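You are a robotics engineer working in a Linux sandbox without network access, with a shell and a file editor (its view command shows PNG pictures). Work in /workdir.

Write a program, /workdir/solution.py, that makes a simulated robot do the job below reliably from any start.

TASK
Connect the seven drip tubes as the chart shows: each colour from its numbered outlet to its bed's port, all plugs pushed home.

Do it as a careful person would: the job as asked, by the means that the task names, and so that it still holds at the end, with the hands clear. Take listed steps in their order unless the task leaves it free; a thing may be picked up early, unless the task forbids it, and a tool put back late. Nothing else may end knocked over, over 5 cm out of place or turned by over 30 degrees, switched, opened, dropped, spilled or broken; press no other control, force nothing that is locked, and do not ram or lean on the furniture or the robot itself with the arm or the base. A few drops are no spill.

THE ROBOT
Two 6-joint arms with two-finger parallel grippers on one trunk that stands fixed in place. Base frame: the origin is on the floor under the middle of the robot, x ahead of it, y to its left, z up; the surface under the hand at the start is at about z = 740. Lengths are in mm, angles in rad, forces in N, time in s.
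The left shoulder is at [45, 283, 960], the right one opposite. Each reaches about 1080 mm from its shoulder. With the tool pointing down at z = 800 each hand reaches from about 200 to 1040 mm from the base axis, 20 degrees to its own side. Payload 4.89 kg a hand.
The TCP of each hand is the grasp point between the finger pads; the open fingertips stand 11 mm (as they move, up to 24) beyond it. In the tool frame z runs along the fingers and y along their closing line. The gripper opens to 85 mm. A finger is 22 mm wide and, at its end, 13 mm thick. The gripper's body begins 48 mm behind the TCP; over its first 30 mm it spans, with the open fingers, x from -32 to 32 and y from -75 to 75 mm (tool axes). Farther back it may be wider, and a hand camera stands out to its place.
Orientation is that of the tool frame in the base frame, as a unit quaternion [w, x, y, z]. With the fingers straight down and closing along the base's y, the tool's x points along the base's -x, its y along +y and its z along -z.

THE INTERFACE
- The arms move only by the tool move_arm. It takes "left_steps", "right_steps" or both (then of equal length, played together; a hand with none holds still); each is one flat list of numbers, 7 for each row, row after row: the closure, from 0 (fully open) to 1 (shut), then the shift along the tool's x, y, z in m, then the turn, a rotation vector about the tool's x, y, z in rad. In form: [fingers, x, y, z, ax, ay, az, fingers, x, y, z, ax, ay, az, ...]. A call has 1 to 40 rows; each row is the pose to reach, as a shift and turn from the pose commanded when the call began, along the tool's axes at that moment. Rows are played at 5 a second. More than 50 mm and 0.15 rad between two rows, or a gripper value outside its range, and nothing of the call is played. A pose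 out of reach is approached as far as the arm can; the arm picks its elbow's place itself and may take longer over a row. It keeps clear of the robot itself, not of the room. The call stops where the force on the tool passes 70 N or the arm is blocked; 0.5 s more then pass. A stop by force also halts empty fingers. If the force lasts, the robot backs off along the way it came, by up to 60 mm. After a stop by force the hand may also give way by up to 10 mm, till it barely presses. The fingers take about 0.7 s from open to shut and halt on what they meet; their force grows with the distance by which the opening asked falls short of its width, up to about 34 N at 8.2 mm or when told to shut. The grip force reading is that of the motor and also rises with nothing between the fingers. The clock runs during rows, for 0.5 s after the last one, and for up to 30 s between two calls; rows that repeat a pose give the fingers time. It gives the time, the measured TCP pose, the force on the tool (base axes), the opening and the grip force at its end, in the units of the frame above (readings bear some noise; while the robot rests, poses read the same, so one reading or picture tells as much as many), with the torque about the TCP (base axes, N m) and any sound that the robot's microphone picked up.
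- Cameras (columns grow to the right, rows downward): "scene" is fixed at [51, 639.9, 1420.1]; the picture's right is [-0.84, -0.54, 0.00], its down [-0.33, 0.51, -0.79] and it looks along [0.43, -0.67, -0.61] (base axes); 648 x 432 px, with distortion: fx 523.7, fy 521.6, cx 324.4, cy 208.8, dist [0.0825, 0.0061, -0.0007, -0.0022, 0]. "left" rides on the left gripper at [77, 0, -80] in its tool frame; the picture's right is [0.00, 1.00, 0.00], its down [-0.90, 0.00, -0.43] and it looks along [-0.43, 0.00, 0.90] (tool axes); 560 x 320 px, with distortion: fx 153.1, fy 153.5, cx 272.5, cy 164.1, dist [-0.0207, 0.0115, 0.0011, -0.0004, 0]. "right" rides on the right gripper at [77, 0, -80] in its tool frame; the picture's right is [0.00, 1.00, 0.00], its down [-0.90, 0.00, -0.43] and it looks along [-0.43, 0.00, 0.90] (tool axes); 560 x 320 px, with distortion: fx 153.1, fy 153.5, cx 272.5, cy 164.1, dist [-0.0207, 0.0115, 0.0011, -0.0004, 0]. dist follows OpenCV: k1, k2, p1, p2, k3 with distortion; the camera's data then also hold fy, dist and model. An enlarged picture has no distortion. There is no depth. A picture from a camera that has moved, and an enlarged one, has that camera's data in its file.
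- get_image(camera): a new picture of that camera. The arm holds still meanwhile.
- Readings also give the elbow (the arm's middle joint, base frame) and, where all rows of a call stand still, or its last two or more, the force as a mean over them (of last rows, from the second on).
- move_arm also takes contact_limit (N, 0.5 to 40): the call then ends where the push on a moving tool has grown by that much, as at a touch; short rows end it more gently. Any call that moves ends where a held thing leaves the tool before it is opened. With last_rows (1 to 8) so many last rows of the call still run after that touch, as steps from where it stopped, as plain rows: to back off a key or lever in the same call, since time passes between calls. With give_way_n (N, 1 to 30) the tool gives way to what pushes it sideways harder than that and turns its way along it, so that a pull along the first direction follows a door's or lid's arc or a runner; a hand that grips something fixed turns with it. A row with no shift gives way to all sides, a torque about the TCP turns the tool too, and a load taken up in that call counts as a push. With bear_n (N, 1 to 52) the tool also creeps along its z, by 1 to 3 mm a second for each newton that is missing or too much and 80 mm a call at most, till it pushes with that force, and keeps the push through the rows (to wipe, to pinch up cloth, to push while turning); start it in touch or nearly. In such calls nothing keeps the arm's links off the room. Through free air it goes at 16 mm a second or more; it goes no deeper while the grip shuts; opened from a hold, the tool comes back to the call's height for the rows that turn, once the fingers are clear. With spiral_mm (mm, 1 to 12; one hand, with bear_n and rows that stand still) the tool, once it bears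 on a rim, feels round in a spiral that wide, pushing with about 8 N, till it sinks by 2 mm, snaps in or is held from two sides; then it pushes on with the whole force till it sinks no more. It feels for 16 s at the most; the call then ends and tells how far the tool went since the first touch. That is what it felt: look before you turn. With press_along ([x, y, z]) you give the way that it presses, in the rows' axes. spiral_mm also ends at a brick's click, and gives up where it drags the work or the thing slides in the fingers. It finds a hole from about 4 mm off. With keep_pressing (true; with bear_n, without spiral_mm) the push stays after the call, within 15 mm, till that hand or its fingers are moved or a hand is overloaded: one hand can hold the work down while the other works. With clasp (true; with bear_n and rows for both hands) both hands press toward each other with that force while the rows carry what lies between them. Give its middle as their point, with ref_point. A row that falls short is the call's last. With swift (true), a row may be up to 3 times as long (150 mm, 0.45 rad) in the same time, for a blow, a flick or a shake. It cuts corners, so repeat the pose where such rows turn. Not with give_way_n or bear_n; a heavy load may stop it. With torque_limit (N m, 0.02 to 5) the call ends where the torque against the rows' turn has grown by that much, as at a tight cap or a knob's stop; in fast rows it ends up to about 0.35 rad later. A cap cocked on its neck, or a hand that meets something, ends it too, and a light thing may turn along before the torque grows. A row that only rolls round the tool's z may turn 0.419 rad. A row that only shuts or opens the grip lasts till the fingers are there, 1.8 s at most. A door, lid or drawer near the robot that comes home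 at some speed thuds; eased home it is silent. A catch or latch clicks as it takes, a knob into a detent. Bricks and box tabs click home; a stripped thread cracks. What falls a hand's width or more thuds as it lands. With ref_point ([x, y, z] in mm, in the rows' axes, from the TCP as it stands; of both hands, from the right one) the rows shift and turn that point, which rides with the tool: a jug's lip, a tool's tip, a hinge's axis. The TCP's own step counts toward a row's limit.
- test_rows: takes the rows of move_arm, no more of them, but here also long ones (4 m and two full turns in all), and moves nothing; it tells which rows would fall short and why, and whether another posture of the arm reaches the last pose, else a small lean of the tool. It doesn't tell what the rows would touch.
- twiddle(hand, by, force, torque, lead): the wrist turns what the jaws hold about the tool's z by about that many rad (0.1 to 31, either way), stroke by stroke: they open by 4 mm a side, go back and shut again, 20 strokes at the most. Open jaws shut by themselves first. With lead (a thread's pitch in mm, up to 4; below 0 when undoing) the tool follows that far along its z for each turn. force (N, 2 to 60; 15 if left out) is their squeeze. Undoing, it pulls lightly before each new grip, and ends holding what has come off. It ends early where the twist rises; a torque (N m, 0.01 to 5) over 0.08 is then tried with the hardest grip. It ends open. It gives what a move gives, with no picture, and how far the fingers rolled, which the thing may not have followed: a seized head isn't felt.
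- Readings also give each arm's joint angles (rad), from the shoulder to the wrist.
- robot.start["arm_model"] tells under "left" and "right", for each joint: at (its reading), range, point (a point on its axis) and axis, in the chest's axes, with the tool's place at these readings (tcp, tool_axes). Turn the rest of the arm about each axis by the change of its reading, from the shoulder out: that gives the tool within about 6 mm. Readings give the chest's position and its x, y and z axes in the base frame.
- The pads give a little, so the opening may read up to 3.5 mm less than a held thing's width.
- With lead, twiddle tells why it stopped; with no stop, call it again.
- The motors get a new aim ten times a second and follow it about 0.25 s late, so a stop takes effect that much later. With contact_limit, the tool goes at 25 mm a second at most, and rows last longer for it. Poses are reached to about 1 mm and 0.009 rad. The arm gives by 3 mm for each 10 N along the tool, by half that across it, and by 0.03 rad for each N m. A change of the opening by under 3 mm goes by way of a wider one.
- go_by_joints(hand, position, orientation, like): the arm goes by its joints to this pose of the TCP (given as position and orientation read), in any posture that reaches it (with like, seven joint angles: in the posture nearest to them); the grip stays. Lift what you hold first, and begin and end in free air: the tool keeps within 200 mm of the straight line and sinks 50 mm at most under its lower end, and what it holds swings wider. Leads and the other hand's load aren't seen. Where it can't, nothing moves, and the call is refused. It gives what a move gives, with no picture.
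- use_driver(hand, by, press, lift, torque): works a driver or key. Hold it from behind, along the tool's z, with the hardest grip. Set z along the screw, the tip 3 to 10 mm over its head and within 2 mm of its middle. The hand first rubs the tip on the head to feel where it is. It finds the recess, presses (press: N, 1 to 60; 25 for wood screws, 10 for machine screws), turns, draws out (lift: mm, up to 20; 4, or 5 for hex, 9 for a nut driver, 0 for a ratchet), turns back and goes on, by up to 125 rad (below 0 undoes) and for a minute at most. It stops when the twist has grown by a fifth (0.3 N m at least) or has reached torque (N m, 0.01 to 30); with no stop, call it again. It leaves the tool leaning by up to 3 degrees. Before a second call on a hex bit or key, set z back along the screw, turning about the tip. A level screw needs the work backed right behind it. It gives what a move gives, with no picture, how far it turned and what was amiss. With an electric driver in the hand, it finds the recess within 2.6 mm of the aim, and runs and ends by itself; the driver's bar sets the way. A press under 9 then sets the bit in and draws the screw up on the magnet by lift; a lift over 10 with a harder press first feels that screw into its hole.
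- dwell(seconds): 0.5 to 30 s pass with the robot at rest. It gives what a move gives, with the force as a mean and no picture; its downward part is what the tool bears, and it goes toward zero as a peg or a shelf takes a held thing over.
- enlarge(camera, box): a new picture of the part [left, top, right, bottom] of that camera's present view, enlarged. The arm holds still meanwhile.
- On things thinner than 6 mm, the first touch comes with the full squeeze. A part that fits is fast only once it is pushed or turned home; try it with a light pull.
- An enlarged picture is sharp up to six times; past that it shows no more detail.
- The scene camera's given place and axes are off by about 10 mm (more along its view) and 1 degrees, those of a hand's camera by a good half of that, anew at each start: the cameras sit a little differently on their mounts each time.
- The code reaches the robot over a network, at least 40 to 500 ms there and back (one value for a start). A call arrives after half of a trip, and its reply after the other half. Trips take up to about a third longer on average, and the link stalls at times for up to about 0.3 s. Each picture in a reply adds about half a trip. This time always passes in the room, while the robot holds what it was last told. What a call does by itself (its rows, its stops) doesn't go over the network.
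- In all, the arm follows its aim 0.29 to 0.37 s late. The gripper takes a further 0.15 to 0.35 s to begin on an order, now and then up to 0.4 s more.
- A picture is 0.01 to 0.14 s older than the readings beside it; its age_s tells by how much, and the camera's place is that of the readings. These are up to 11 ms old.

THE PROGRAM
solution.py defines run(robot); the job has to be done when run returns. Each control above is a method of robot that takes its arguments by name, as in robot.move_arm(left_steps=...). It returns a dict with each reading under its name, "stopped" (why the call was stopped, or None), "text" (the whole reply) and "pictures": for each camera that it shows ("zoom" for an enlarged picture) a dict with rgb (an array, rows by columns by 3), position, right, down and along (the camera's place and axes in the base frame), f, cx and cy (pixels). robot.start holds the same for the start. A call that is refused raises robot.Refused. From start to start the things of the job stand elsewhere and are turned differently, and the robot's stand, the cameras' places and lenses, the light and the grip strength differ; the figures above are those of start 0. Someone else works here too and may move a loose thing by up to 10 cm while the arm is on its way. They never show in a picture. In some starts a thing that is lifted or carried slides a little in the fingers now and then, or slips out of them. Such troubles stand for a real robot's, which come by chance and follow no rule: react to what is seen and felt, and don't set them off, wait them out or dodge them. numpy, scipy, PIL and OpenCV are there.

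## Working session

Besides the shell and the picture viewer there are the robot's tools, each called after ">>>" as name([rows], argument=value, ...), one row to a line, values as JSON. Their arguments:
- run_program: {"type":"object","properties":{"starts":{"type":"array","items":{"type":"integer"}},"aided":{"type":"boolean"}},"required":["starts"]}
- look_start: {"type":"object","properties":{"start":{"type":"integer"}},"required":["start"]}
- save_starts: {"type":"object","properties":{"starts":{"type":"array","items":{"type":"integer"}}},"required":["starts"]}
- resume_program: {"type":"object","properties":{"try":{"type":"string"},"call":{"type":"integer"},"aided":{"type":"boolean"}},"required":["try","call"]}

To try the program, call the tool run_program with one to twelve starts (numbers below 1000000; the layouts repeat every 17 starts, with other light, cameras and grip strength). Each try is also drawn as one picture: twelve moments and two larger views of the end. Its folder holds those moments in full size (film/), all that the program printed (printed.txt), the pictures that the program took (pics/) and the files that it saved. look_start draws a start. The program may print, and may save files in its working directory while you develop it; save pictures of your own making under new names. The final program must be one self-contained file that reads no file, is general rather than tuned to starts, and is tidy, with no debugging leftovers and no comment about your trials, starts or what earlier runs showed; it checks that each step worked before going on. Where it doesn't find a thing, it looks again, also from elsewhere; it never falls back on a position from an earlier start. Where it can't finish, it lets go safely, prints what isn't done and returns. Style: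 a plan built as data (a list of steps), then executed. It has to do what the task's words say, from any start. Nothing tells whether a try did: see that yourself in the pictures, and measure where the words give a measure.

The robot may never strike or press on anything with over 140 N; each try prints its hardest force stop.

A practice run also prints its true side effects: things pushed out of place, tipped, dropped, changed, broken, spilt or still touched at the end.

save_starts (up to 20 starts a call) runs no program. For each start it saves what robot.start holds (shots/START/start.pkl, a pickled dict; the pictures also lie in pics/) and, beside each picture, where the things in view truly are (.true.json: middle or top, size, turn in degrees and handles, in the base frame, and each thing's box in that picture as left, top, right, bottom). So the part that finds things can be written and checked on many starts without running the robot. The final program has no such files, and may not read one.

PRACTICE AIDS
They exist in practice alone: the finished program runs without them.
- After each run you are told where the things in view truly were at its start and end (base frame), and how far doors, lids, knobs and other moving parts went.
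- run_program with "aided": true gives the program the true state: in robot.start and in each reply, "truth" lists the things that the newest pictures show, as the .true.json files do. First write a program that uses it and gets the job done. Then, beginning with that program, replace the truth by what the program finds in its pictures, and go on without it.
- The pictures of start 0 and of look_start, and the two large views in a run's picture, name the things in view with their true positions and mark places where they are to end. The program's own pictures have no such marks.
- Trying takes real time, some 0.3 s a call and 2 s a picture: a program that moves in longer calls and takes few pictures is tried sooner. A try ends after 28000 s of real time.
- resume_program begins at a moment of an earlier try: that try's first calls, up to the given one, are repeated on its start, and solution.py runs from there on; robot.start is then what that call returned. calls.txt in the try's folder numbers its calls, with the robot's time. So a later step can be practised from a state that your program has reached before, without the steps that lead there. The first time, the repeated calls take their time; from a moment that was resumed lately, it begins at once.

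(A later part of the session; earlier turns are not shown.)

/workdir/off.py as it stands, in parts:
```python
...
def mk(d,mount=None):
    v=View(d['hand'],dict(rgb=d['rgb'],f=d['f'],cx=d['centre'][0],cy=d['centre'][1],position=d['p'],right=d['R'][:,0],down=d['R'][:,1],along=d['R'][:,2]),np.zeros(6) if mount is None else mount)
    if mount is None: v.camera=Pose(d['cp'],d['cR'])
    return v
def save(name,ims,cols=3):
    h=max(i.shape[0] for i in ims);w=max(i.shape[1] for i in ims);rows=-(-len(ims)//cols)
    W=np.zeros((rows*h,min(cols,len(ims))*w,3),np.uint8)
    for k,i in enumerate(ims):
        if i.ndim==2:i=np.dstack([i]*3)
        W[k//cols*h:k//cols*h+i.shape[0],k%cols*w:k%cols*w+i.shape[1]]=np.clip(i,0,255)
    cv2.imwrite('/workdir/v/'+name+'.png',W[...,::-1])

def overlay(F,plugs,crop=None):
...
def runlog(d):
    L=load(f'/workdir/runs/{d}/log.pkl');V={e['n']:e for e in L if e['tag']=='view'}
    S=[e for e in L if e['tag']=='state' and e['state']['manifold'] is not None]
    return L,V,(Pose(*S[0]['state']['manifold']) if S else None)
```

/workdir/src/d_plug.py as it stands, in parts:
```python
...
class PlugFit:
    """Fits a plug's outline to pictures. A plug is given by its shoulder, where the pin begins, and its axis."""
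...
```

View /workdir/runs/021_start0/film.png

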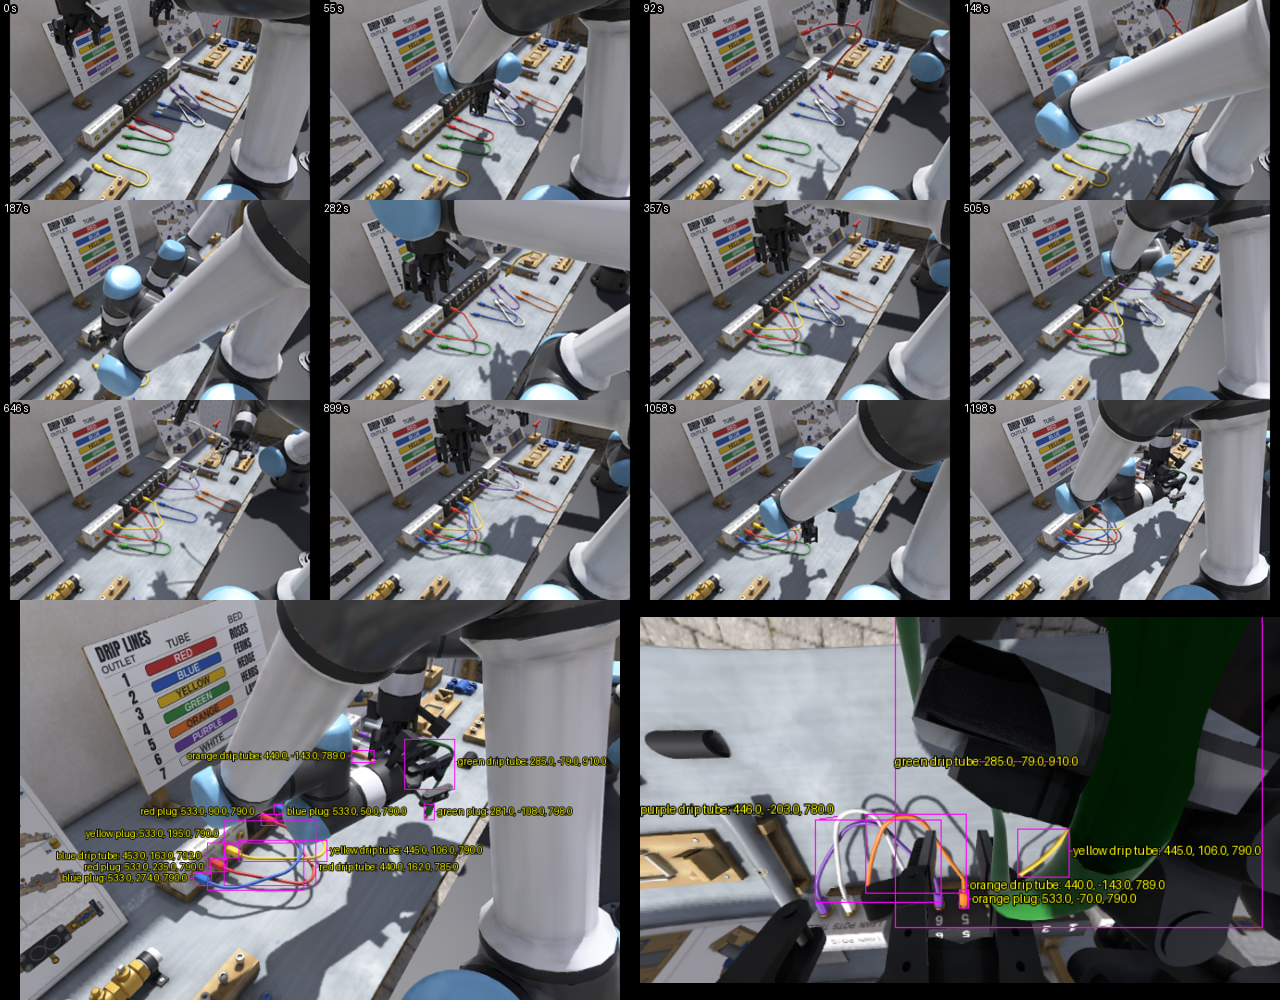

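```bash
cd /workdir && sed -n '492,514p;538,544p' runs/021_start0/out.txt | cut -c1-250; sed -n 238,246p runs/021_start0/out.txt | cut -c1-200; cat > t10.py <<'E'
from off import *
ims=[]
L,V,m=runlog(sys.argv[1])
for e in L:
    if e['tag']=='search' and str(e['views'][0]) in sys.argv[2:]:
        F=PlugFit([mk(V[n]['v']) for n in e['views']],e['colour']);ims+=overlay(F,e['r'][:1])
save('a',ims,3)
E
python t10.py 021_start0 86 92 111 114 155 161
```

```text
  #470 t=1139.2 r [-113.    -8.8  248.7] err [-3.3  0.1  1.8] 0.6 F [-0.6, 0.3, 0.4] op 39.6  
  #471 t=1141.6 r [-115.3   47.3  226.5] err [ 1.4  0.1 -0.3] 0.5 F [0.0, -1.0, 1.0] op 39.6  
  #472 t=1143.6 r [-115.2   47.2  226.5] err [ 0.1 -0.1  0. ] 0.0 F [0.6, 0.3, -0.3] op 14.5  
  #473 t=1145.4 l [-216.3   30.9  340.3] err [0. 0. 0.] 0.0 F [0.6, -0.2, -0.1] op 30.4  
  #474 t=1146.5 l [-214.7   30.5  379.2] err [ 0.3  0.2 -0.8] 0.4 F [0.0, -0.6, 0.0] op 30.4  
== take_plug () green call 474 cpu 200
  #475 t=1149.3 l [-169.5  358.3  311.2] err [ 0.5 -2.   1.2] 0.1 F [0.5, -0.7, 0.9] op 39.2  
  #476 t=1153.9 r [-181.1  -39.8  399.9] err [-1.1 -0.1 -0.1] 0.3 F [0.5, 0.7, -0.8] op 14.5  
  #478 t=1160.8 l [-277.4  210.4  175.1] err [-0.4  3.1  0.2] 0.5 F [-0.2, 1.0, 0.6] op 39.2  
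  #480 t=1163.2 l [-200.7  240.7  128.1] err [-1.3 -0.5 -0. ] 0.3 F [0.1, 0.1, 0.5] op 39.2  
  #482 t=1165.7 l [-122.6  209.7  174.2] err [ 0.3  0.9 -0.7] 0.2 F [-0.2, 0.0, -0.5] op 39.2  
  search 164 [-272.2  -49.9  153.8] [ 13. -44. -89.] 0.66 next []
  #484 t=1174.6 l [-246.4   28.8  172.3] err [2.6 0.2 2.2] 0.2 F [0.0, -0.6, 0.0] op 39.2  
  #485 t=1177.0 l [-271.2  -28.9  171.2] err [-1.8 -1.1  1.4] 0.2 F [0.1, 0.9, -0.1] op 39.2  
  #486 t=1179.3 l [-271.1  -28.9  171.2] err [0.1 0.  0. ] 0.0 F [0.5, -0.5, -0.4] op 15.7  
  #487 t=1180.5 l [-271.1  -28.9  171.1] err [ -91.3 -159.1  -38.9] 116.8 F [0.8, -0.1, 0.5] op 15.7  
  #487 t=1180.5 r [-181.2  -41.9  386. ] err [ -1.2  27.8 176. ] 32.7 F [-0.1, 1.0, 0.2] op 14.5  
!! TROUBLE the left hand fell short of its goal
== plug_in ('bed',) green call 487 cpu 206
  #488 t=1181.7 l [-271.2  -28.9  171.2] err [-174.3 -221.8   92.3] 122.9 F [0.1, 0.3, 0.6] op 15.7  
  #488 t=1181.7 r [-175.2  -40.9  367.7] err [-78.  -17.7 288.8] 49.4 F [0.3, -0.7, -0.2] op 14.5  
!! TROUBLE the left hand fell short of its goal
== plug_in ('bed',) green call 488 cpu 206
  #495 t=1190.7 l [-271.1  -28.9  171.1] err [0.1 0.  0. ] 0.0 F [0.5, -0.4, -1.0] op 23.7  
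  #496 t=1194.1 r [-186.7  -29.3   91. ] err [13.3  6.  81. ] 3.4 F [1.3, 0.4, 10.4] op 14.5 stopped in row 14 (left hand): the force on the tool passed its limit at 97 N (the readings are from after the stop) (hand on the other arm) 
  #497 t=1196.9 r [-186.4  -29.4   92.8] err [ 0.3 -0.1  1.8] 0.8 F [-0.8, 0.2, 1.8] op 30.6  
== park () green call 497 cpu 206
  #498 t=1198.2 l [-273.1  -27.9  159.5] err [-103.5 -388.1 -150.5] 103.2 F [0.0, 0.0, -0.9] op 25.1  
  #498 t=1198.2 r [-184.7  -50.5  106. ] err [ -14.4  249.2 -204. ] 2.9 F [0.5, -0.5, 0.3] op 30.6  
!! TROUBLE the left hand fell short of its goal
  #219 t=516.2 r [-293.  -182.6   52.3] err [0.7 1.4 3.3] 0.4 F [0.5, 0.0, 0.4] op 16.5  
  #219 t=516.2 l [-172.4  359.2  309.7] err [-2.4 -1.1 -0.3] 0.4 F [0.3, -0.1, 0.4] op 17.3  
  recentre [0. 0.] [ 99.3 -12.2]
  #221 t=518.6 r [-294.3 -183.6   34.9] err [-0.6  0.4  0.9] 0.3 F [0.2, 0.0, 0.1] op 16.5  
  #222 t=520.9 r [-294.3 -183.5    5.3] err [-0.6  0.5 21.3] 0.4 F [-0.6, -0.6, -0.1] op 16.5  
!! TROUBLE the fingers missed the orange tube
  #223 t=522.7 l [-172.1  359.2  309.6] err [0. 0. 0.] 0.1 F [0.4, 1.1, 0.4] op 23.6  
  #224 t=524.5 r [-294.3 -183.5    5.4] err [0. 0. 0.] 0.0 F [-0.5, 0.2, 0.7] op 24.7  
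  #225 t=526.6 r [-294.8 -184.5   79.4] err [-0.5 -1.  -0.6] 0.0 F [-0.9, -0.6, -0.1] op 24.7  
```

View /workdir/v/a.png

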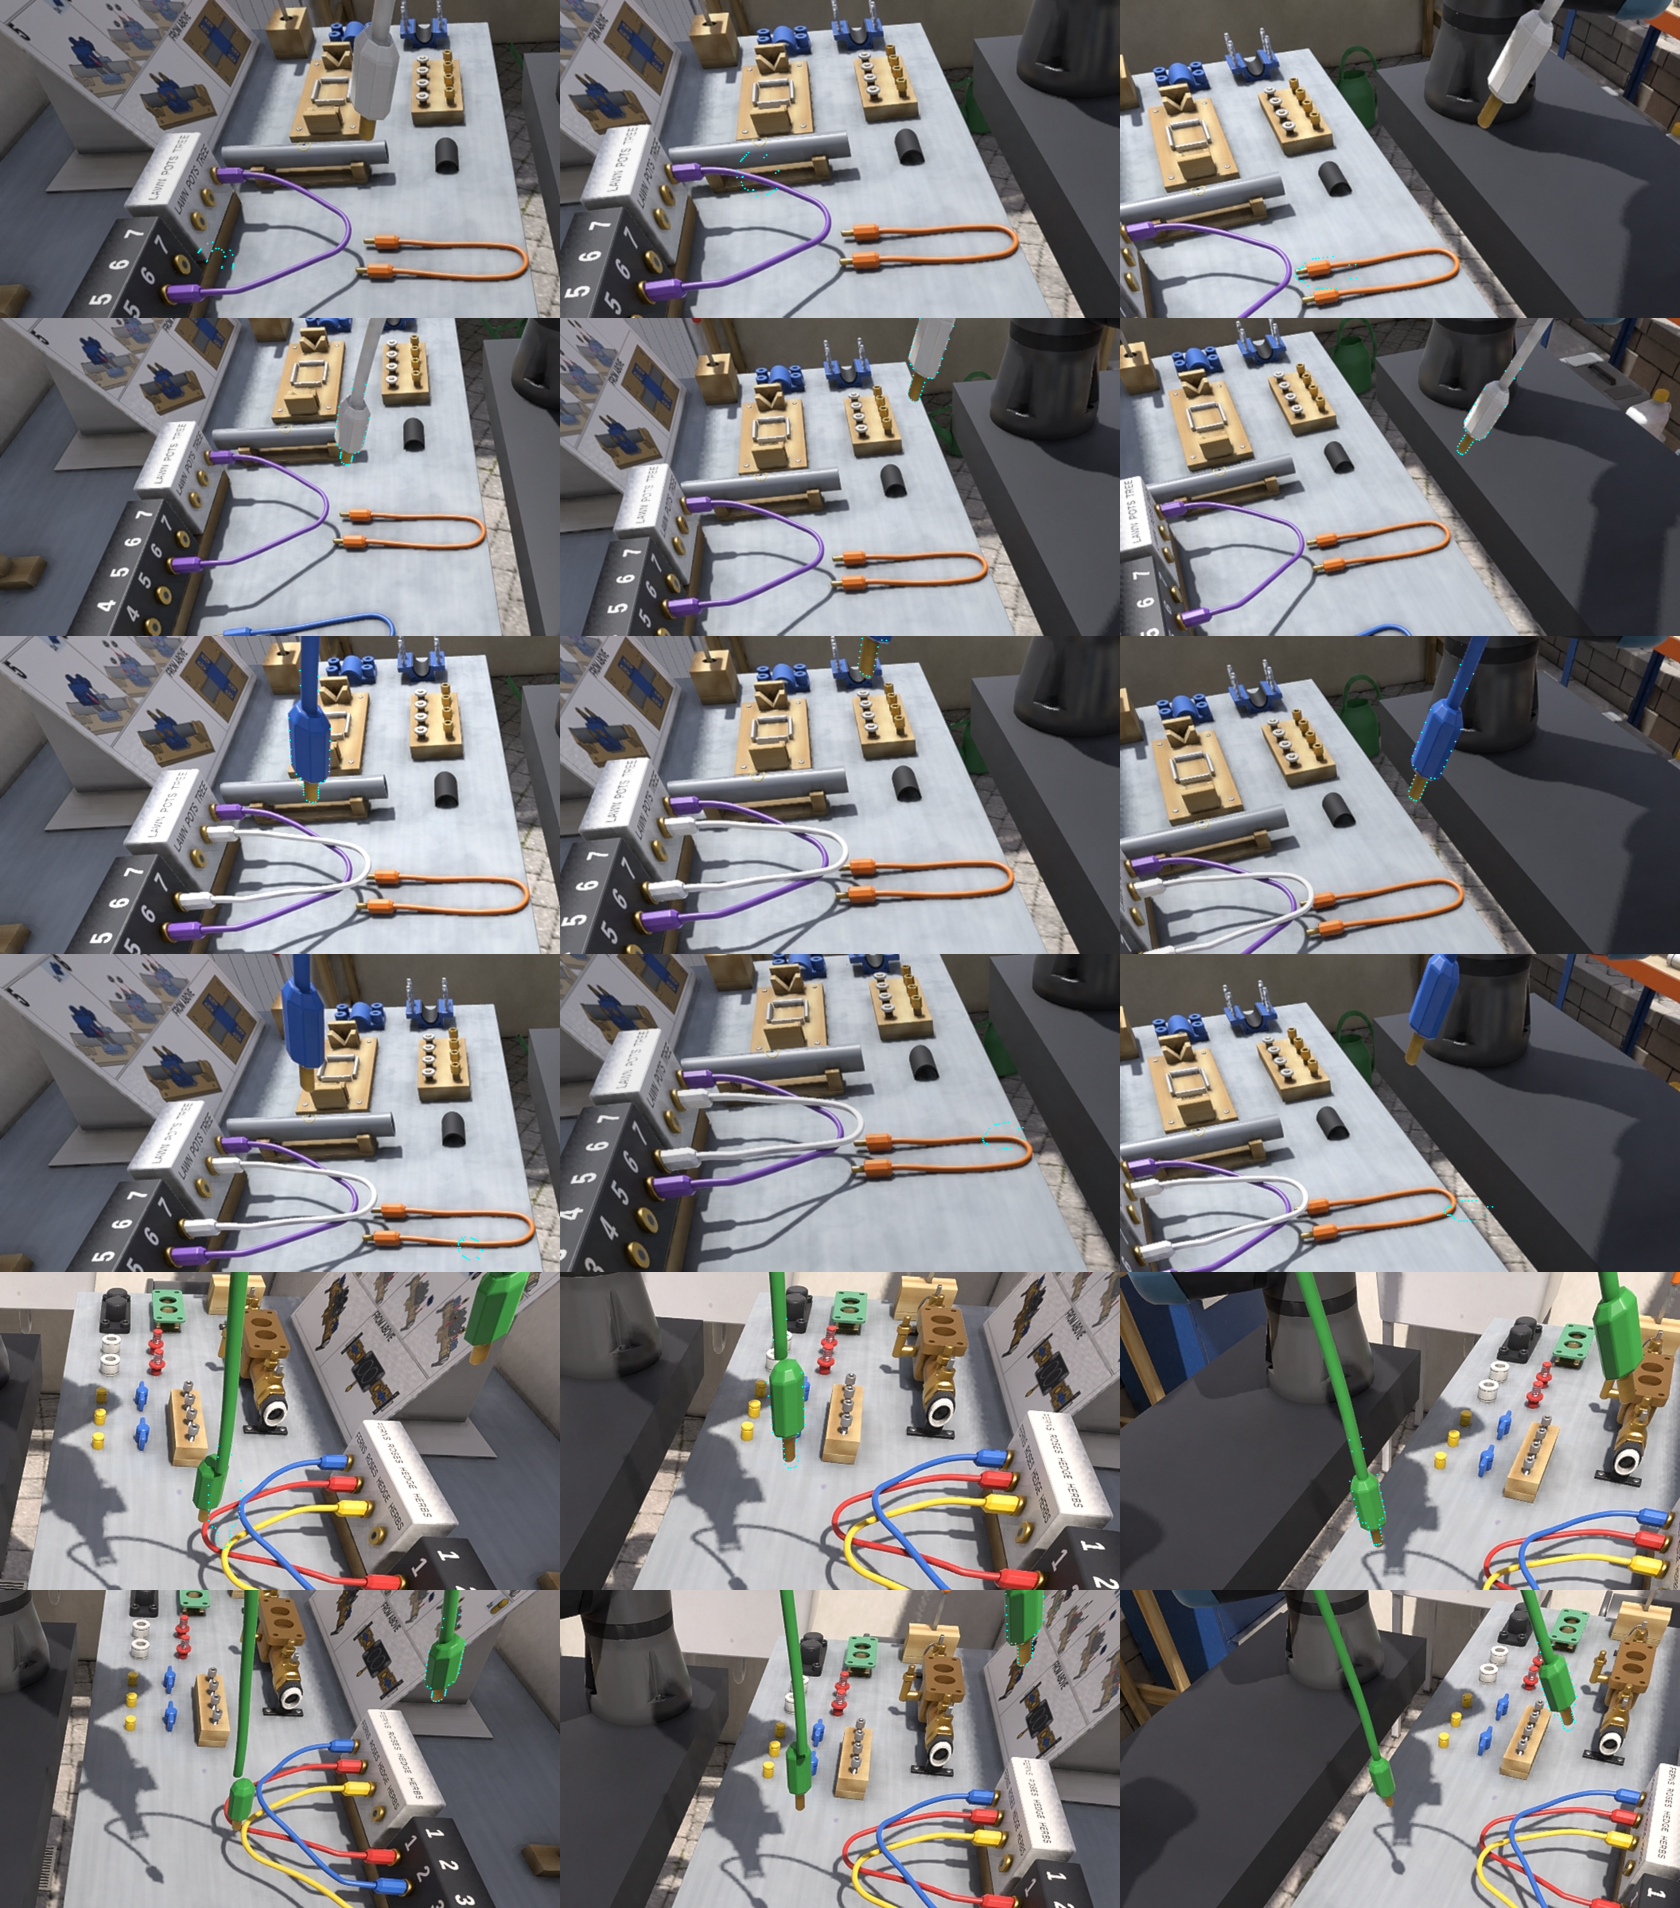

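```bash
cd /workdir && ls && wc -l src/*.py && cat src/a_core.py
```

```text
ba0.py
cal0.npy
devlib.py
e1.py
e2.py
e3.py
e4.py
e5.py
kin.py
mk.sh
mont.py
montage.py
obs.pkl
off.py
pics
plugdim.py
runs
shots
sm.sh
solution.py
src
start0
t1.py
t10.py
t11.py
t12.py
t13.py
t2.py
t3.py
t4.py
t5.py
t6.py
t7.py
t8.py
t9.py
v
  219 src/a_core.py
  106 src/b_manifold.py
  168 src/c_bench.py
   92 src/d_plug.py
   63 src/dev.py
  382 src/e_job.py
 1030 total
import itertools
from dataclasses import dataclass

import cv2
import numpy as np
from scipy import ndimage
from scipy.optimize import least_squares, minimize
from scipy.spatial.transform import Rotation

# ---------------------------------------------------------------- the job
# The chart: tube colour -> (outlet, bed).
CHART = {
    "red": ("1", "ROSES"), "blue": ("2", "FERNS"), "yellow": ("3", "HEDGE"),
    "green": ("4", "HERBS"), "orange": ("5", "LAWN"), "purple": ("6", "TREE"),
    "white": ("7", "POTS"),
}
# The manifold: each port's place along it (mm to the left of outlet 4).
PORTS = {
    "FERNS": 305, "ROSES": 265, "HEDGE": 225, "HERBS": 185,
    "1": 120, "2": 80, "3": 40, "4": 0, "5": -40, "6": -80, "7": -120,
    "LAWN": -185, "POTS": -225, "TREE": -265,
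}
PORT_HEIGHT = 50.0          # bore axes above the bench
BORE_R, RING_R = 4.7, 10.0
TUBE_R, TUBE_LENGTH = 3.0, 330.0
PLUG_R, PIN_R, PIN_LENGTH = 7.5, 3.15, 14.0

# ---------------------------------------------------------------- the robot
HANDS = ("left", "right")
SIDE = {"left": 1, "right": -1}
OTHER = {"left": "right", "right": "left"}
FINGERTIP = 24.0            # tips of nearly shut fingers beyond the TCP
LENS_F, LENS_CENTRE, LENS_SIZE = 153.3, np.array([272.5, 164.1]), np.array([560, 320])
X, Y, Z = np.eye(3)


class Trouble(Exception):
    """A step did not work out."""


def unit(v):
    return v / np.linalg.norm(v, axis=-1, keepdims=True)


def turn(axis, degrees):
    return Rotation.from_rotvec(np.radians(degrees) * np.asarray(axis, float)).as_matrix()


def rotvec(R):
    return Rotation.from_matrix(R).as_rotvec()


def spin(v):
    return Rotation.from_rotvec(v).as_matrix()


def frame(x, z):
    """The rotation with this x axis and its z axis as near to z as can be."""
    y = unit(np.cross(z, x))
    return np.column_stack([unit(x), y, np.cross(unit(x), y)])


def tool(yaw=0.0, pitch=0.0, roll=0.0):
    """Fingers down and closing along y, then pitched forward, rolled and yawed (degrees)."""
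    return turn(Z, yaw) @ turn(X, roll) @ turn(Y, 180 - pitch)


def closure(opening):
    return float(np.interp(-opening, [-85, -51.4, -34.3, -25.3, -12.8, 0], [0, .4, .6, .7, .84, 1]))


@dataclass
class Pose:
    p: np.ndarray
    R: np.ndarray

    def __matmul__(self, other):
        return Pose(self.p + self.R @ other.p, self.R @ other.R)

    def inv(self):
        return Pose(-self.R.T @ self.p, self.R.T)

    def at(self, points):
        return np.asarray(points, float) @ self.R.T + self.p

    def local(self, points):
        return (np.asarray(points, float) - self.p) @ self.R

    def shifted(self, d):
        return Pose(self.p + d, self.R)

    def toward(self, other, t):
        return Pose(self.p + t * (other.p - self.p), self.R @ spin(t * rotvec(self.R.T @ other.R)))


CAMERA = Pose(np.array([77.0, 0, -80]), turn(Y, -25.5) @ turn(Z, 90))


def balanced(rgb):
    """The picture as floats, with the cast of its greys taken out."""
    image = rgb.astype(np.float32) + 2
    pixels = image[::4, ::4].reshape(-1, 3)
    pixels = pixels[(pixels.min(1) > 40) & (pixels.max(1) < 250) & (pixels.max(1) < 1.45 * pixels.min(1))]
    if len(pixels) > 100:
        image /= np.median(pixels / pixels.mean(1, keepdims=True), axis=0)
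    return image


def lookup(image, pixels):
    """The image's values at these (column, row) places."""
    flat = pixels.reshape(-1, 2).astype(np.float32)
    rows = np.concatenate([flat, np.zeros((1024 - len(flat) % 1024, 2), np.float32)]).reshape(-1, 1024, 2)
    out = cv2.remap(image, rows, None, cv2.INTER_LINEAR, borderMode=cv2.BORDER_REPLICATE)
    return out.reshape(-1, *image.shape[2:])[:len(flat)].reshape(pixels.shape[:-1] + image.shape[2:])


class View:
    """An enlarged picture of a hand camera, with the camera's place."""

    def __init__(self, hand, picture, mount):
        self.hand, self.rgb, self.f = hand, picture["rgb"], picture["f"]
        self.image = balanced(self.rgb)
        self.centre = np.array([picture["cx"], picture["cy"]])
        axes = np.column_stack([picture[k] for k in ("right", "down", "along")])
        self.nominal = Pose(np.array(picture["position"], float), Rotation.from_matrix(axes).as_matrix())
        self.tool = self.nominal @ CAMERA.inv()
        self.set_mount(mount)

    def set_mount(self, mount):
        self.camera = self.nominal @ Pose(mount[:3], spin(mount[3:]))

    def project(self, points):
        q = self.camera.local(points)
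        return q[..., :2] / np.maximum(q[..., 2:], 1e-3) * self.f + self.centre

    def rays(self, pixels):
        q = (np.asarray(pixels, float) - self.centre) / self.f
        return unit(np.concatenate([q, np.ones_like(q[..., :1])], -1) @ self.camera.R.T)

    def sees(self, points, margin=1):
        u = self.project(points)
        return ((u >= margin) & (u <= np.array(self.rgb.shape[1::-1]) - 1 - margin)).all(-1)

    def sample(self, image, points):
        """The image's values where these points of the room appear."""
        return lookup(image, self.project(points))


class Arms:
    """Moves in the base frame, readings and pictures."""

    def __init__(self, robot):
        self.robot = robot
        self.grip = {h: 1.0 if robot.start[h + "_finger_force"] > 10 else closure(robot.start[h + "_opening"])
                     for h in HANDS}
        self.mount = {h: np.zeros(6) for h in HANDS}
        self.pose, self.heard = {}, ""
        self.read(robot.start)

    def read(self, reply):
        self.reply = reply
        self.heard += "".join(line for line in reply["text"].splitlines() if "heard" in line)
        for h in HANDS:
            R = Rotation.from_quat(np.roll(reply[h + "_orientation"], -1)).as_matrix()
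            self.pose[h] = Pose(np.array(reply[h + "_position"], float), R)

    def opening(self, hand):
        return self.reply[hand + "_opening"]

    def force(self, hand):
        return np.array(self.reply[hand + "_ft_force"])

    def rows(self, hand, origin, poses):
        steps = [origin.inv() @ pose for pose in poses]
        return [float(v) for s in steps for v in (self.grip[hand], *(s.p / 1000), *rotvec(s.R))]

    def path(self, ways, step, eased):
        """Rows through each hand's way points, the hands keeping pace with each other."""
        out = {h: [] for h in ways}
        here = {h: self.pose[h] for h in ways}
        for goals in zip(*ways.values()):
            legs = [here[h].inv() @ goal for h, goal in zip(ways, goals)]
            n = max(max(np.linalg.norm(leg.p) / step, np.linalg.norm(rotvec(leg.R)) / min(.14, step / 200))
                    for leg in legs)
            shares = np.linspace(0, 1, int(n * (1.6 if eased else 1)) + 2)[1:]
            for h, goal in zip(ways, goals):
                out[h] += [here[h].toward(goal, np.sin(t * np.pi / 2) ** 2 if eased else t) for t in shares]
                here[h] = goal
        return out

    def move(self, ways, step=45.0, settle=0, eased=False, **options):
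        """Move along {hand: pose or list of poses}; returns why it stopped early, or None."""
        ways = {h: w if isinstance(w, list) else [w] for h, w in ways.items()}
        path = {h: rows + rows[-1:] * settle for h, rows in self.path(ways, step, eased).items()}
        origin = dict(self.pose)
        for i in range(0, len(path[next(iter(path))]), 40):
            steps = {h + "_steps": self.rows(h, origin[h], path[h][i:i + 40]) for h in path}
            self.read(self.robot.move_arm(**steps, **options))
            if self.reply["stopped"]:
                return self.reply["stopped"]
            origin = {h: path[h][i:i + 40][-1] for h in path}
        return None

    def fingers(self, hand, opening):
        self.grip[hand] = closure(opening)
        self.move({hand: self.pose[hand]}, settle=1)

    def wait(self, seconds):
        self.read(self.robot.dwell(seconds=seconds))

    def look(self, hand, point, zoom):
        """An enlarged picture round this point of the room."""
        q = (self.pose[hand] @ CAMERA).local(point)
        half = LENS_SIZE / 2 / zoom
        middle = np.clip(q[:2] / max(q[2], 1) * LENS_F + LENS_CENTRE, half, LENS_SIZE - half)
        box = [int(round(v)) for v in (*(middle - half), *(middle + half))]
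        view = View(hand, self.robot.enlarge(camera=hand, box=box)["pictures"]["zoom"], self.mount[hand])
        self.pose[hand] = view.tool
        return view
```

```bash
cd /workdir && cat src/e_job.py
```

```text
# ---------------------------------------------------------------- doing the job
def holding(pitch):
    """The tool's pose in the frame of a plug that it holds, leaning forward by this much."""
    R = tool(0, pitch)
    return Pose(-18 * X - 15 * R[:, 2], R)


def bearing(azimuth, elevation):
    return turn(Z, azimuth) @ turn(Y, -elevation) @ X


def camera_at(point, R):
    """The tool pose with this orientation that puts the hand's camera at this point."""
    return Pose(point, R @ CAMERA.R) @ CAMERA.inv()


def aimed(point, azimuth, dip, twist, distance):
    """The tool pose from which the hand's camera looks straight at this point."""
    R = tool(azimuth, 64.5 - dip) @ CAMERA.R @ turn(Z, twist)
    return Pose(point - distance * R[:, 2], R) @ CAMERA.inv()


def hand_for(colour, port):
    """Each hand serves the tube's end on its own side."""
    return "left" if PORTS[port] == max(PORTS[p] for p in CHART[colour]) else "right"


class Job:
    HOLD = holding(22)
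    PATIENCE = 8                            # setbacks after which a tube is left alone

    def __init__(self, robot):
        self.arms = Arms(robot)
        self.manifold = None
        self.colour = None                  # the tube being worked on
        self.reach = 100.0                  # how far from its nearer plug it is pinched
        self.seated = set()                 # ports with their plug home
        self.setbacks = dict.fromkeys(CHART, 0)
        self.shunned = []                   # places where a pinch has failed

    # ------------------------------------------------------------ state and places
    def holds(self, hand):
        """What the hand holds, going by its opening: "tube", "plug" or None."""
        width = self.arms.opening(hand) if self.arms.grip[hand] == 1 else 0
        return "tube" if 3.5 < width < 7.5 else "plug" if 12.5 < width < 17 else None

    def hand_with(self, thing):
        hands = [h for h in HANDS if self.holds(h) == thing]
        if not hands:
            raise Trouble(f"the {self.colour} {thing} is no longer in the hand")
        return hands[0]

    def ends_seated(self, colour):
        return len(self.seated.intersection(CHART[colour]))

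    def open_tubes(self):
        return [colour for colour in CHART if self.ends_seated(colour) < 2 and self.setbacks[colour] < self.PATIENCE]

    def place(self, x, y, height, R):
        """A pose given in the manifold's x and y, and by its height above the bench."""
        return self.manifold @ Pose(np.array([x, y, height - PORT_HEIGHT], float), R)

    def port(self, name, hand):
        """The pose of a plug that is home in this port, rolled so that the hand leans outward."""
        return self.place(0, PORTS[name], PORT_HEIGHT, turn(X, -12 * SIDE[hand]))

    @property
    def middle(self):
        """The y on the manifold where the hands meet."""
        return np.clip(-self.manifold.p[1], -100, 150)

    def rest(self, hand):
        return self.place(-170, self.middle + 330 * SIDE[hand], 360, tool())

    def go(self, ways, **options):
        stopped = self.arms.move(ways, **options)
        if stopped:
            raise Trouble(stopped)
        for hand, way in ways.items():
            miss = self.arms.pose[hand].inv() @ (way[-1] if isinstance(way, list) else way)
            if np.linalg.norm(miss.p) > 15 or np.linalg.norm(rotvec(miss.R)) > .1:
                raise Trouble(f"the {hand} hand fell short of its goal")

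    # ------------------------------------------------------------ steps
    def locate_manifold(self):
        arms = self.arms
        arms.grip = dict.fromkeys(HANDS, closure(16))
        for back, apart in ((340, 170), (300, 230), (420, 200)):
            self.go({h: Pose(np.array([back, apart * SIDE[h], 1030.0]), tool(0, 35)) for h in HANDS}, settle=1)
            guess, score = find_manifold([arms.look(h, [back + 300, 130 * SIDE[h], 790], 2.5) for h in HANDS], 740)
            if score < 9:
                continue
            aim, views = {"left": guess.at(190 * Y), "right": guess.at(-150 * Y)}, []
            for way in ((0, 25, 0, 240), (-35, 30, -25, 220), (-25, 35, 25, 220), (0, 35, 35, 210),
                        (0, 55, 0, 220), (0, 35, -35, 210), (25, 35, -25, 220), (35, 30, 25, 220)):
                self.go({h: aimed(aim[h], *way) for h in HANDS}, settle=3)
                views += [arms.look(h, aim[h], 2.6) for h in HANDS]
            manifold, mounts, agreeing = calibrate(views, guess)
            if min(agreeing.values()) >= 5:
                self.manifold, arms.mount = manifold, mounts
                return
        raise Trouble("the manifold was not found")

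    def survey(self, shift):
        """Map the bench from above; the shift changes the point of view and the shadows."""
        over = {"left": 235 + shift, "right": -145 + shift}
        self.arms.grip = dict.fromkeys(HANDS, closure(16))
        eyes = {h: self.place(-215, over[h], 450, tool(0, -10)) for h in HANDS}
        self.go({h: camera_at(eyes[h].p, eyes[h].R) for h in HANDS}, settle=2)
        views = [self.arms.look(h, self.manifold.at([x, over[h], -PORT_HEIGHT]), 3.3) for h in HANDS for x in (-90, -320)]
        return BenchMap(views, self.manifold)

    def choose_pinch(self):
        """The loose tube that lies most free, and where to pinch it."""
        for shift in (0, 90, -90):
            bench, choices = self.survey(shift), []
            for colour in self.open_tubes():
                legs = [] if self.ends_seated(colour) else bench.legs(colour)
                if legs:
                    cost, point, direction, reach = bench.pinch(colour, legs, self.shunned)
                    nearest = max(line[0, 0] for line in legs)
                    cost += min(bench.covered(colour, legs), 30) / 4 + 2 * self.setbacks[colour] - nearest / 150
                    choices.append((cost, colour, point, direction, reach))
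            if choices:
                return min(choices)[1:]
        raise Trouble("no loose tube was found")

    def pick_up_tube(self):
        arms = self.arms
        self.colour = None
        self.colour, point, direction, self.reach = self.choose_pinch()
        hand = "left" if point[1] > self.middle else "right"

        def above(height):
            return self.place(*point, FINGERTIP + height, tool(np.degrees(np.arctan2(direction[1], direction[0]))))

        self.go({hand: above(75), OTHER[hand]: self.rest(OTHER[hand])}, settle=2)
        close_up = BenchMap([arms.look(hand, above(-FINGERTIP).at(15 * X), 2.2)], self.manifold)
        point, direction = close_up.recentre(self.colour, point, direction)
        self.shunned.append(point)
        self.go({hand: above(60)})
        arms.move({hand: above(10)}, step=5, contact_limit=5)
        if self.manifold.local(arms.pose[hand].p)[2] < FINGERTIP + 14 - PORT_HEIGHT:
            arms.move({hand: above(-1)}, step=2, contact_limit=4)
            arms.fingers(hand, 0)
        if self.holds(hand) != "tube":
            raise Trouble(f"the fingers missed the {self.colour} tube")
        lifted = self.place(np.clip(point[0], -250, -190), point[1], 250, above(0).R)
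        if arms.move({hand: [above(80), lifted]}, step=5, contact_limit=12):
            self.put_down(hand)
            raise Trouble(f"the {self.colour} tube did not come up")
        self.shunned.pop()

    def put_down(self, hand):
        """Lay what the hand holds on the bench, and let go."""
        y = self.manifold.local(self.arms.pose[hand].p)[1]
        self.arms.move({hand: self.place(-200, np.clip(y, -200, 250), 60, tool())}, step=20)
        self.arms.fingers(hand, 30)

    def find_dangling(self, hand, target):
        """Look from three sides for a plug hanging near the target; returns the pose to grasp it, or None."""
        side = SIDE[hand]
        box = target.at(np.mgrid[-90:91:3, -75:76:3, -95:96:3].reshape(3, -1).T)
        for least, distance, dip in ((.6, 240, 27), (.54, 270, 20), (.48, 300, 33)):
            views = []
            for azimuth, drop, yaw in ((112, 0, 85), (90, 12, 78), (68, 0, 68)):
                eye = target.at(distance * bearing(side * azimuth, dip - drop))
                self.go({hand: camera_at(eye, target.R @ tool(side * yaw, -55))}, settle=2)
                views.append(self.arms.look(hand, target.p, 2.8))
            choices = []
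            for shoulder, axis, score in PlugFit(views, self.colour).search(box):
                grasp = Pose(shoulder, frame(axis, target.R @ bearing(70 * side, 0))) @ self.HOLD
                x, _, z = target.local(shoulder)
                if score > least and grasp.R[2, 2] < .1 and z > -85:        # the arm must stay clear of the bench
                    choices.append((x + z - 500 * score, grasp))
            if choices:
                return min(choices, key=lambda choice: choice[0])[1]
        return None

    def side_by_side(self):
        self.go({h: self.place(-180, self.middle + 100 * SIDE[h], 260, tool(0, 22)) for h in HANDS})

    def take_plug(self):
        """One hand lets the tube dangle; the other takes the plug that hangs lowest."""
        arms = self.arms
        pinched = "tube" in map(self.holds, HANDS)
        giver = self.hand_with("tube" if pinched else "plug")
        taker = OTHER[giver]
        side = SIDE[taker]
        if pinched:
            shown = self.place(-215, self.middle, min(525 - self.reach, 480), tool(-20 * side))
        else:
            shown = self.place(-180, self.middle - 70 * side, 450, tool(-35 * side, 22))
        arms.grip[taker] = closure(40)
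        self.go({taker: self.rest(taker)})
        self.go({giver: shown}, step=30, eased=True)
        arms.wait(10 if pinched else 2)                 # the swinging dies down
        grasp = self.find_dangling(taker, self.place(-195, self.middle, 225, np.eye(3)))
        if grasp is None:
            self.put_down(giver)
            raise Trouble(f"no {self.colour} plug was seen dangling")
        self.go({taker: grasp.shifted(-60 * grasp.R[:, 2])})
        self.go({taker: grasp}, step=12, settle=1)
        arms.fingers(taker, 0)
        if self.holds(taker) != "plug":
            arms.fingers(taker, 40)
            self.go({taker: grasp.shifted(-80 * grasp.R[:, 2])})
            raise Trouble(f"the fingers missed the {self.colour} plug")
        if pinched:
            arms.fingers(giver, 30)
            self.go({giver: shown.shifted(40 * Z)})
        else:
            self.side_by_side()

    def inspect(self, hand, port):
        """Bring the plug before its port; the other hand's camera tells the tool's pose in the plug's frame."""
        arms, other = self.arms, OTHER[hand]
        plug = self.place(-75, PORTS[port], 115, turn(Z, -20 * SIDE[hand]))
        for back, height in ((-75, 115), (-60, 160)):
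            beside = self.place(back, PORTS[port] - 200 * SIDE[hand], height, turn(Z, 20 * SIDE[hand]))
            self.go({hand: plug @ self.HOLD, other: beside @ self.HOLD}, step=35, settle=3)
            if self.holds(hand) != "plug":
                raise Trouble(f"the {self.colour} plug has slipped out")
            view = arms.look(other, plug.p, 6)
            fingers = arms.look(hand, plug.p, 6).tool
            seen, score = PlugFit([view], self.colour).held(fingers, fingers @ self.HOLD.inv())
            hold = seen.inv() @ fingers
            if score > .5 and 5 < np.degrees(np.arcsin(hold.R[0, 2])) < 40 and hold.at([-11, 0, FINGERTIP])[0] < 5:
                return hold
        if self.holds(other):
            self.side_by_side()
        arms.fingers(hand, 30)
        raise Trouble(f"the {self.colour} plug lies badly in the fingers")

    def plug_in(self, end):
        arms = self.arms
        port = CHART[self.colour][end == "bed"]
        hand = hand_for(self.colour, port)
        socket = self.port(port, hand)

        def at(depth, up=0.0, aside=0.0):
            """The tool's pose with the pin's tip this deep in the port."""
            return socket.shifted(self.manifold.R @ [depth - PIN_LENGTH, aside, up]) @ hold

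        def depth():
            return socket.local((arms.pose[hand] @ hold.inv()).p)[0] + PIN_LENGTH

        for nudge in ((0, 0), (0, 0), (1, 0), (-1, 0), (0, 1), (0, -1)):
            hold = self.inspect(hand, port)
            self.go({hand: [at(-14, 65), at(-12)]}, step=15)
            self.go({hand: at(-6)}, step=4, settle=2)
            arms.look(hand, socket.p, 6)                # a picture gives the tool's pose most exactly
            arms.heard = ""
            arms.move({hand: [at(-3, *nudge), at(5, *nudge)]}, step=.8, contact_limit=9)
            if depth() > 1.2:
                arms.move({hand: at(PIN_LENGTH + 4, *nudge)}, step=1.5, contact_limit=20)
            if depth() > 6 and self.holds(hand) == "plug":
                break
            self.go({hand: [at(-14), at(-14, 65)]}, step=15)
        else:
            raise Trouble(f"the {self.colour} plug does not find port {port}")
        for _ in range(2):
            arms.look(hand, socket.p, 6)
            if "snap" in arms.heard and depth() > PIN_LENGTH - 1.5:
                break
            stuck = min(depth(), PIN_LENGTH)            # the fingers may touch the port: grip farther back
            arms.fingers(hand, 22)
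            hold = self.HOLD.shifted(-4 * X)
            self.go({hand: at(stuck)}, step=3)
            arms.fingers(hand, 0)
            arms.move({hand: at(PIN_LENGTH + 6)}, step=1.5, contact_limit=22)
        if "snap" not in arms.heard:
            self.go({hand: [at(-14), at(-14, 65)]}, step=5)
            raise Trouble(f"the {self.colour} plug did not snap into port {port}")
        self.seated.add(port)
        arms.fingers(hand, 24)
        self.go({hand: [at(PIN_LENGTH - 3, 25), at(-30, 65)]}, step=15)

    def unplug(self, colour):
        """Pull out a tube's one seated plug, so that its loose end can be let dangle again."""
        self.colour = colour
        port, = self.seated.intersection(CHART[colour])
        hand = hand_for(colour, port)
        grasp = self.port(port, hand) @ self.HOLD.shifted(-X)
        above = grasp.shifted(self.manifold.R @ [-5, 0, 65])
        self.arms.grip[hand] = closure(26)
        self.go({h: self.rest(h) for h in HANDS})
        self.go({hand: above})
        self.go({hand: grasp.shifted(20 * Z)}, step=10)
        self.arms.move({hand: grasp}, step=3, contact_limit=8)
        self.arms.fingers(hand, 0)
        if self.holds(hand) == "plug":
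            self.go({hand: grasp.shifted(self.manifold.R @ [-30, 0, 0])}, step=3)
            if self.holds(hand) != "plug":
                raise Trouble(f"the {colour} plug did not come out of port {port}")
        self.seated.remove(port)
        self.hand_with("plug")
        self.go({hand: [above.shifted(-25 * X), self.place(-180, PORTS[port], 250, tool(0, 22))]}, step=20)

    def check_plugs(self):
        """See that each port taken for done bears a plug of its colour."""
        tops = np.mgrid[-20:-2:2, -2:3:2, 7:8].reshape(3, -1).T
        unseen = {port: colour for colour, ports in CHART.items() for port in ports if port in self.seated}
        aims = {"left": self.manifold.at(170 * Y), "right": self.manifold.at(-130 * Y)}
        for dip, distance in ((70, 300), (50, 280), (85, 330)):
            if unseen:
                self.go({h: aimed(aims[h], 0, dip, 0, distance) for h in HANDS}, settle=2)
                for view in [self.arms.look(h, aims[h], 2.8) for h in HANDS]:
                    for port, colour in list(unseen.items()):
                        top = self.manifold.at(tops + PORTS[port] * Y)
                        if view.sees(top).all() and view.sample(likeness(view, colour), top).mean() > .6:
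                            del unseen[port]
        if unseen:
            self.seated -= set(unseen)
            self.colour = next(iter(unseen.values()))
            raise Trouble("no plug is seen in port " + ", ".join(unseen))

    def park(self):
        self.go({h: self.rest(h) for h in HANDS})

    # ------------------------------------------------------------ after a setback
    def recover(self, giving_up):
        """Let go of what is of no use in the hands, and bring them clear of the bench and the ports."""
        if self.manifold is None:
            return
        plugged = self.colour and self.ends_seated(self.colour)
        for hand in HANDS:
            held = self.holds(hand)
            if held and giving_up and not plugged and not self.holds(OTHER[hand]):
                self.put_down(hand)
            elif giving_up or not held or (held == "tube" and (plugged or self.holds(OTHER[hand]))):
                self.arms.fingers(hand, 24)
            pose = self.arms.pose[hand]
            x, _, z = self.manifold.local(pose.p)
            if z < 70:
                back = pose.shifted(self.manifold.R @ [-25 * (x > -50 and self.holds(hand) == "plug"), 0, 0])
                self.arms.move({hand: [back, back.shifted((80 - z) * Z)]}, step=15)


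# ---------------------------------------------------------------- the plan
TUBE_STEPS = [("pick_up_tube",), ("take_plug",), ("take_plug",), ("plug_in", "bed"), ("plug_in", "outlet")]


def build_plan(job):
    """The steps that remain, given what is plugged in and what the hands hold."""
    plan = [] if job.manifold else [("locate_manifold",)]
    held = [job.holds(hand) for hand in HANDS]
    for colour in sorted(job.open_tubes(), key=lambda colour: colour != job.colour):
        if colour == job.colour and any(held):
            plan += TUBE_STEPS[1 + held.count("plug") + 2 * job.ends_seated(colour):]
        elif job.ends_seated(colour):
            plan += [("unplug", colour), *TUBE_STEPS[2:]]
        else:
            plan += TUBE_STEPS
    return plan + [("check_plugs",), ("park",)]


def execute(job, plan, errors):
    """Carry out the steps in turn; returns whether all of them worked."""
    for name, *arguments in plan:
        try:
            getattr(job, name)(*arguments)
        except errors as error:
            print(f"{name}: {error}")
            return False
    return True


def run(robot):
    job, errors = Job(robot), (Trouble, robot.Refused)
    while not execute(job, build_plan(job), errors):
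        for colour in [job.colour] if job.colour else job.open_tubes():
            job.setbacks[colour] += 1 if job.colour else 3
        job.recover(giving_up=job.colour not in job.open_tubes())
        if not job.open_tubes():
            execute(job, [("park",)] if job.manifold else [], errors)
            break
    for colour, (outlet, bed) in CHART.items():
        if job.ends_seated(colour) < 2:
            print(f"Not done: the {colour} tube from outlet {outlet} to {bed}.")
```

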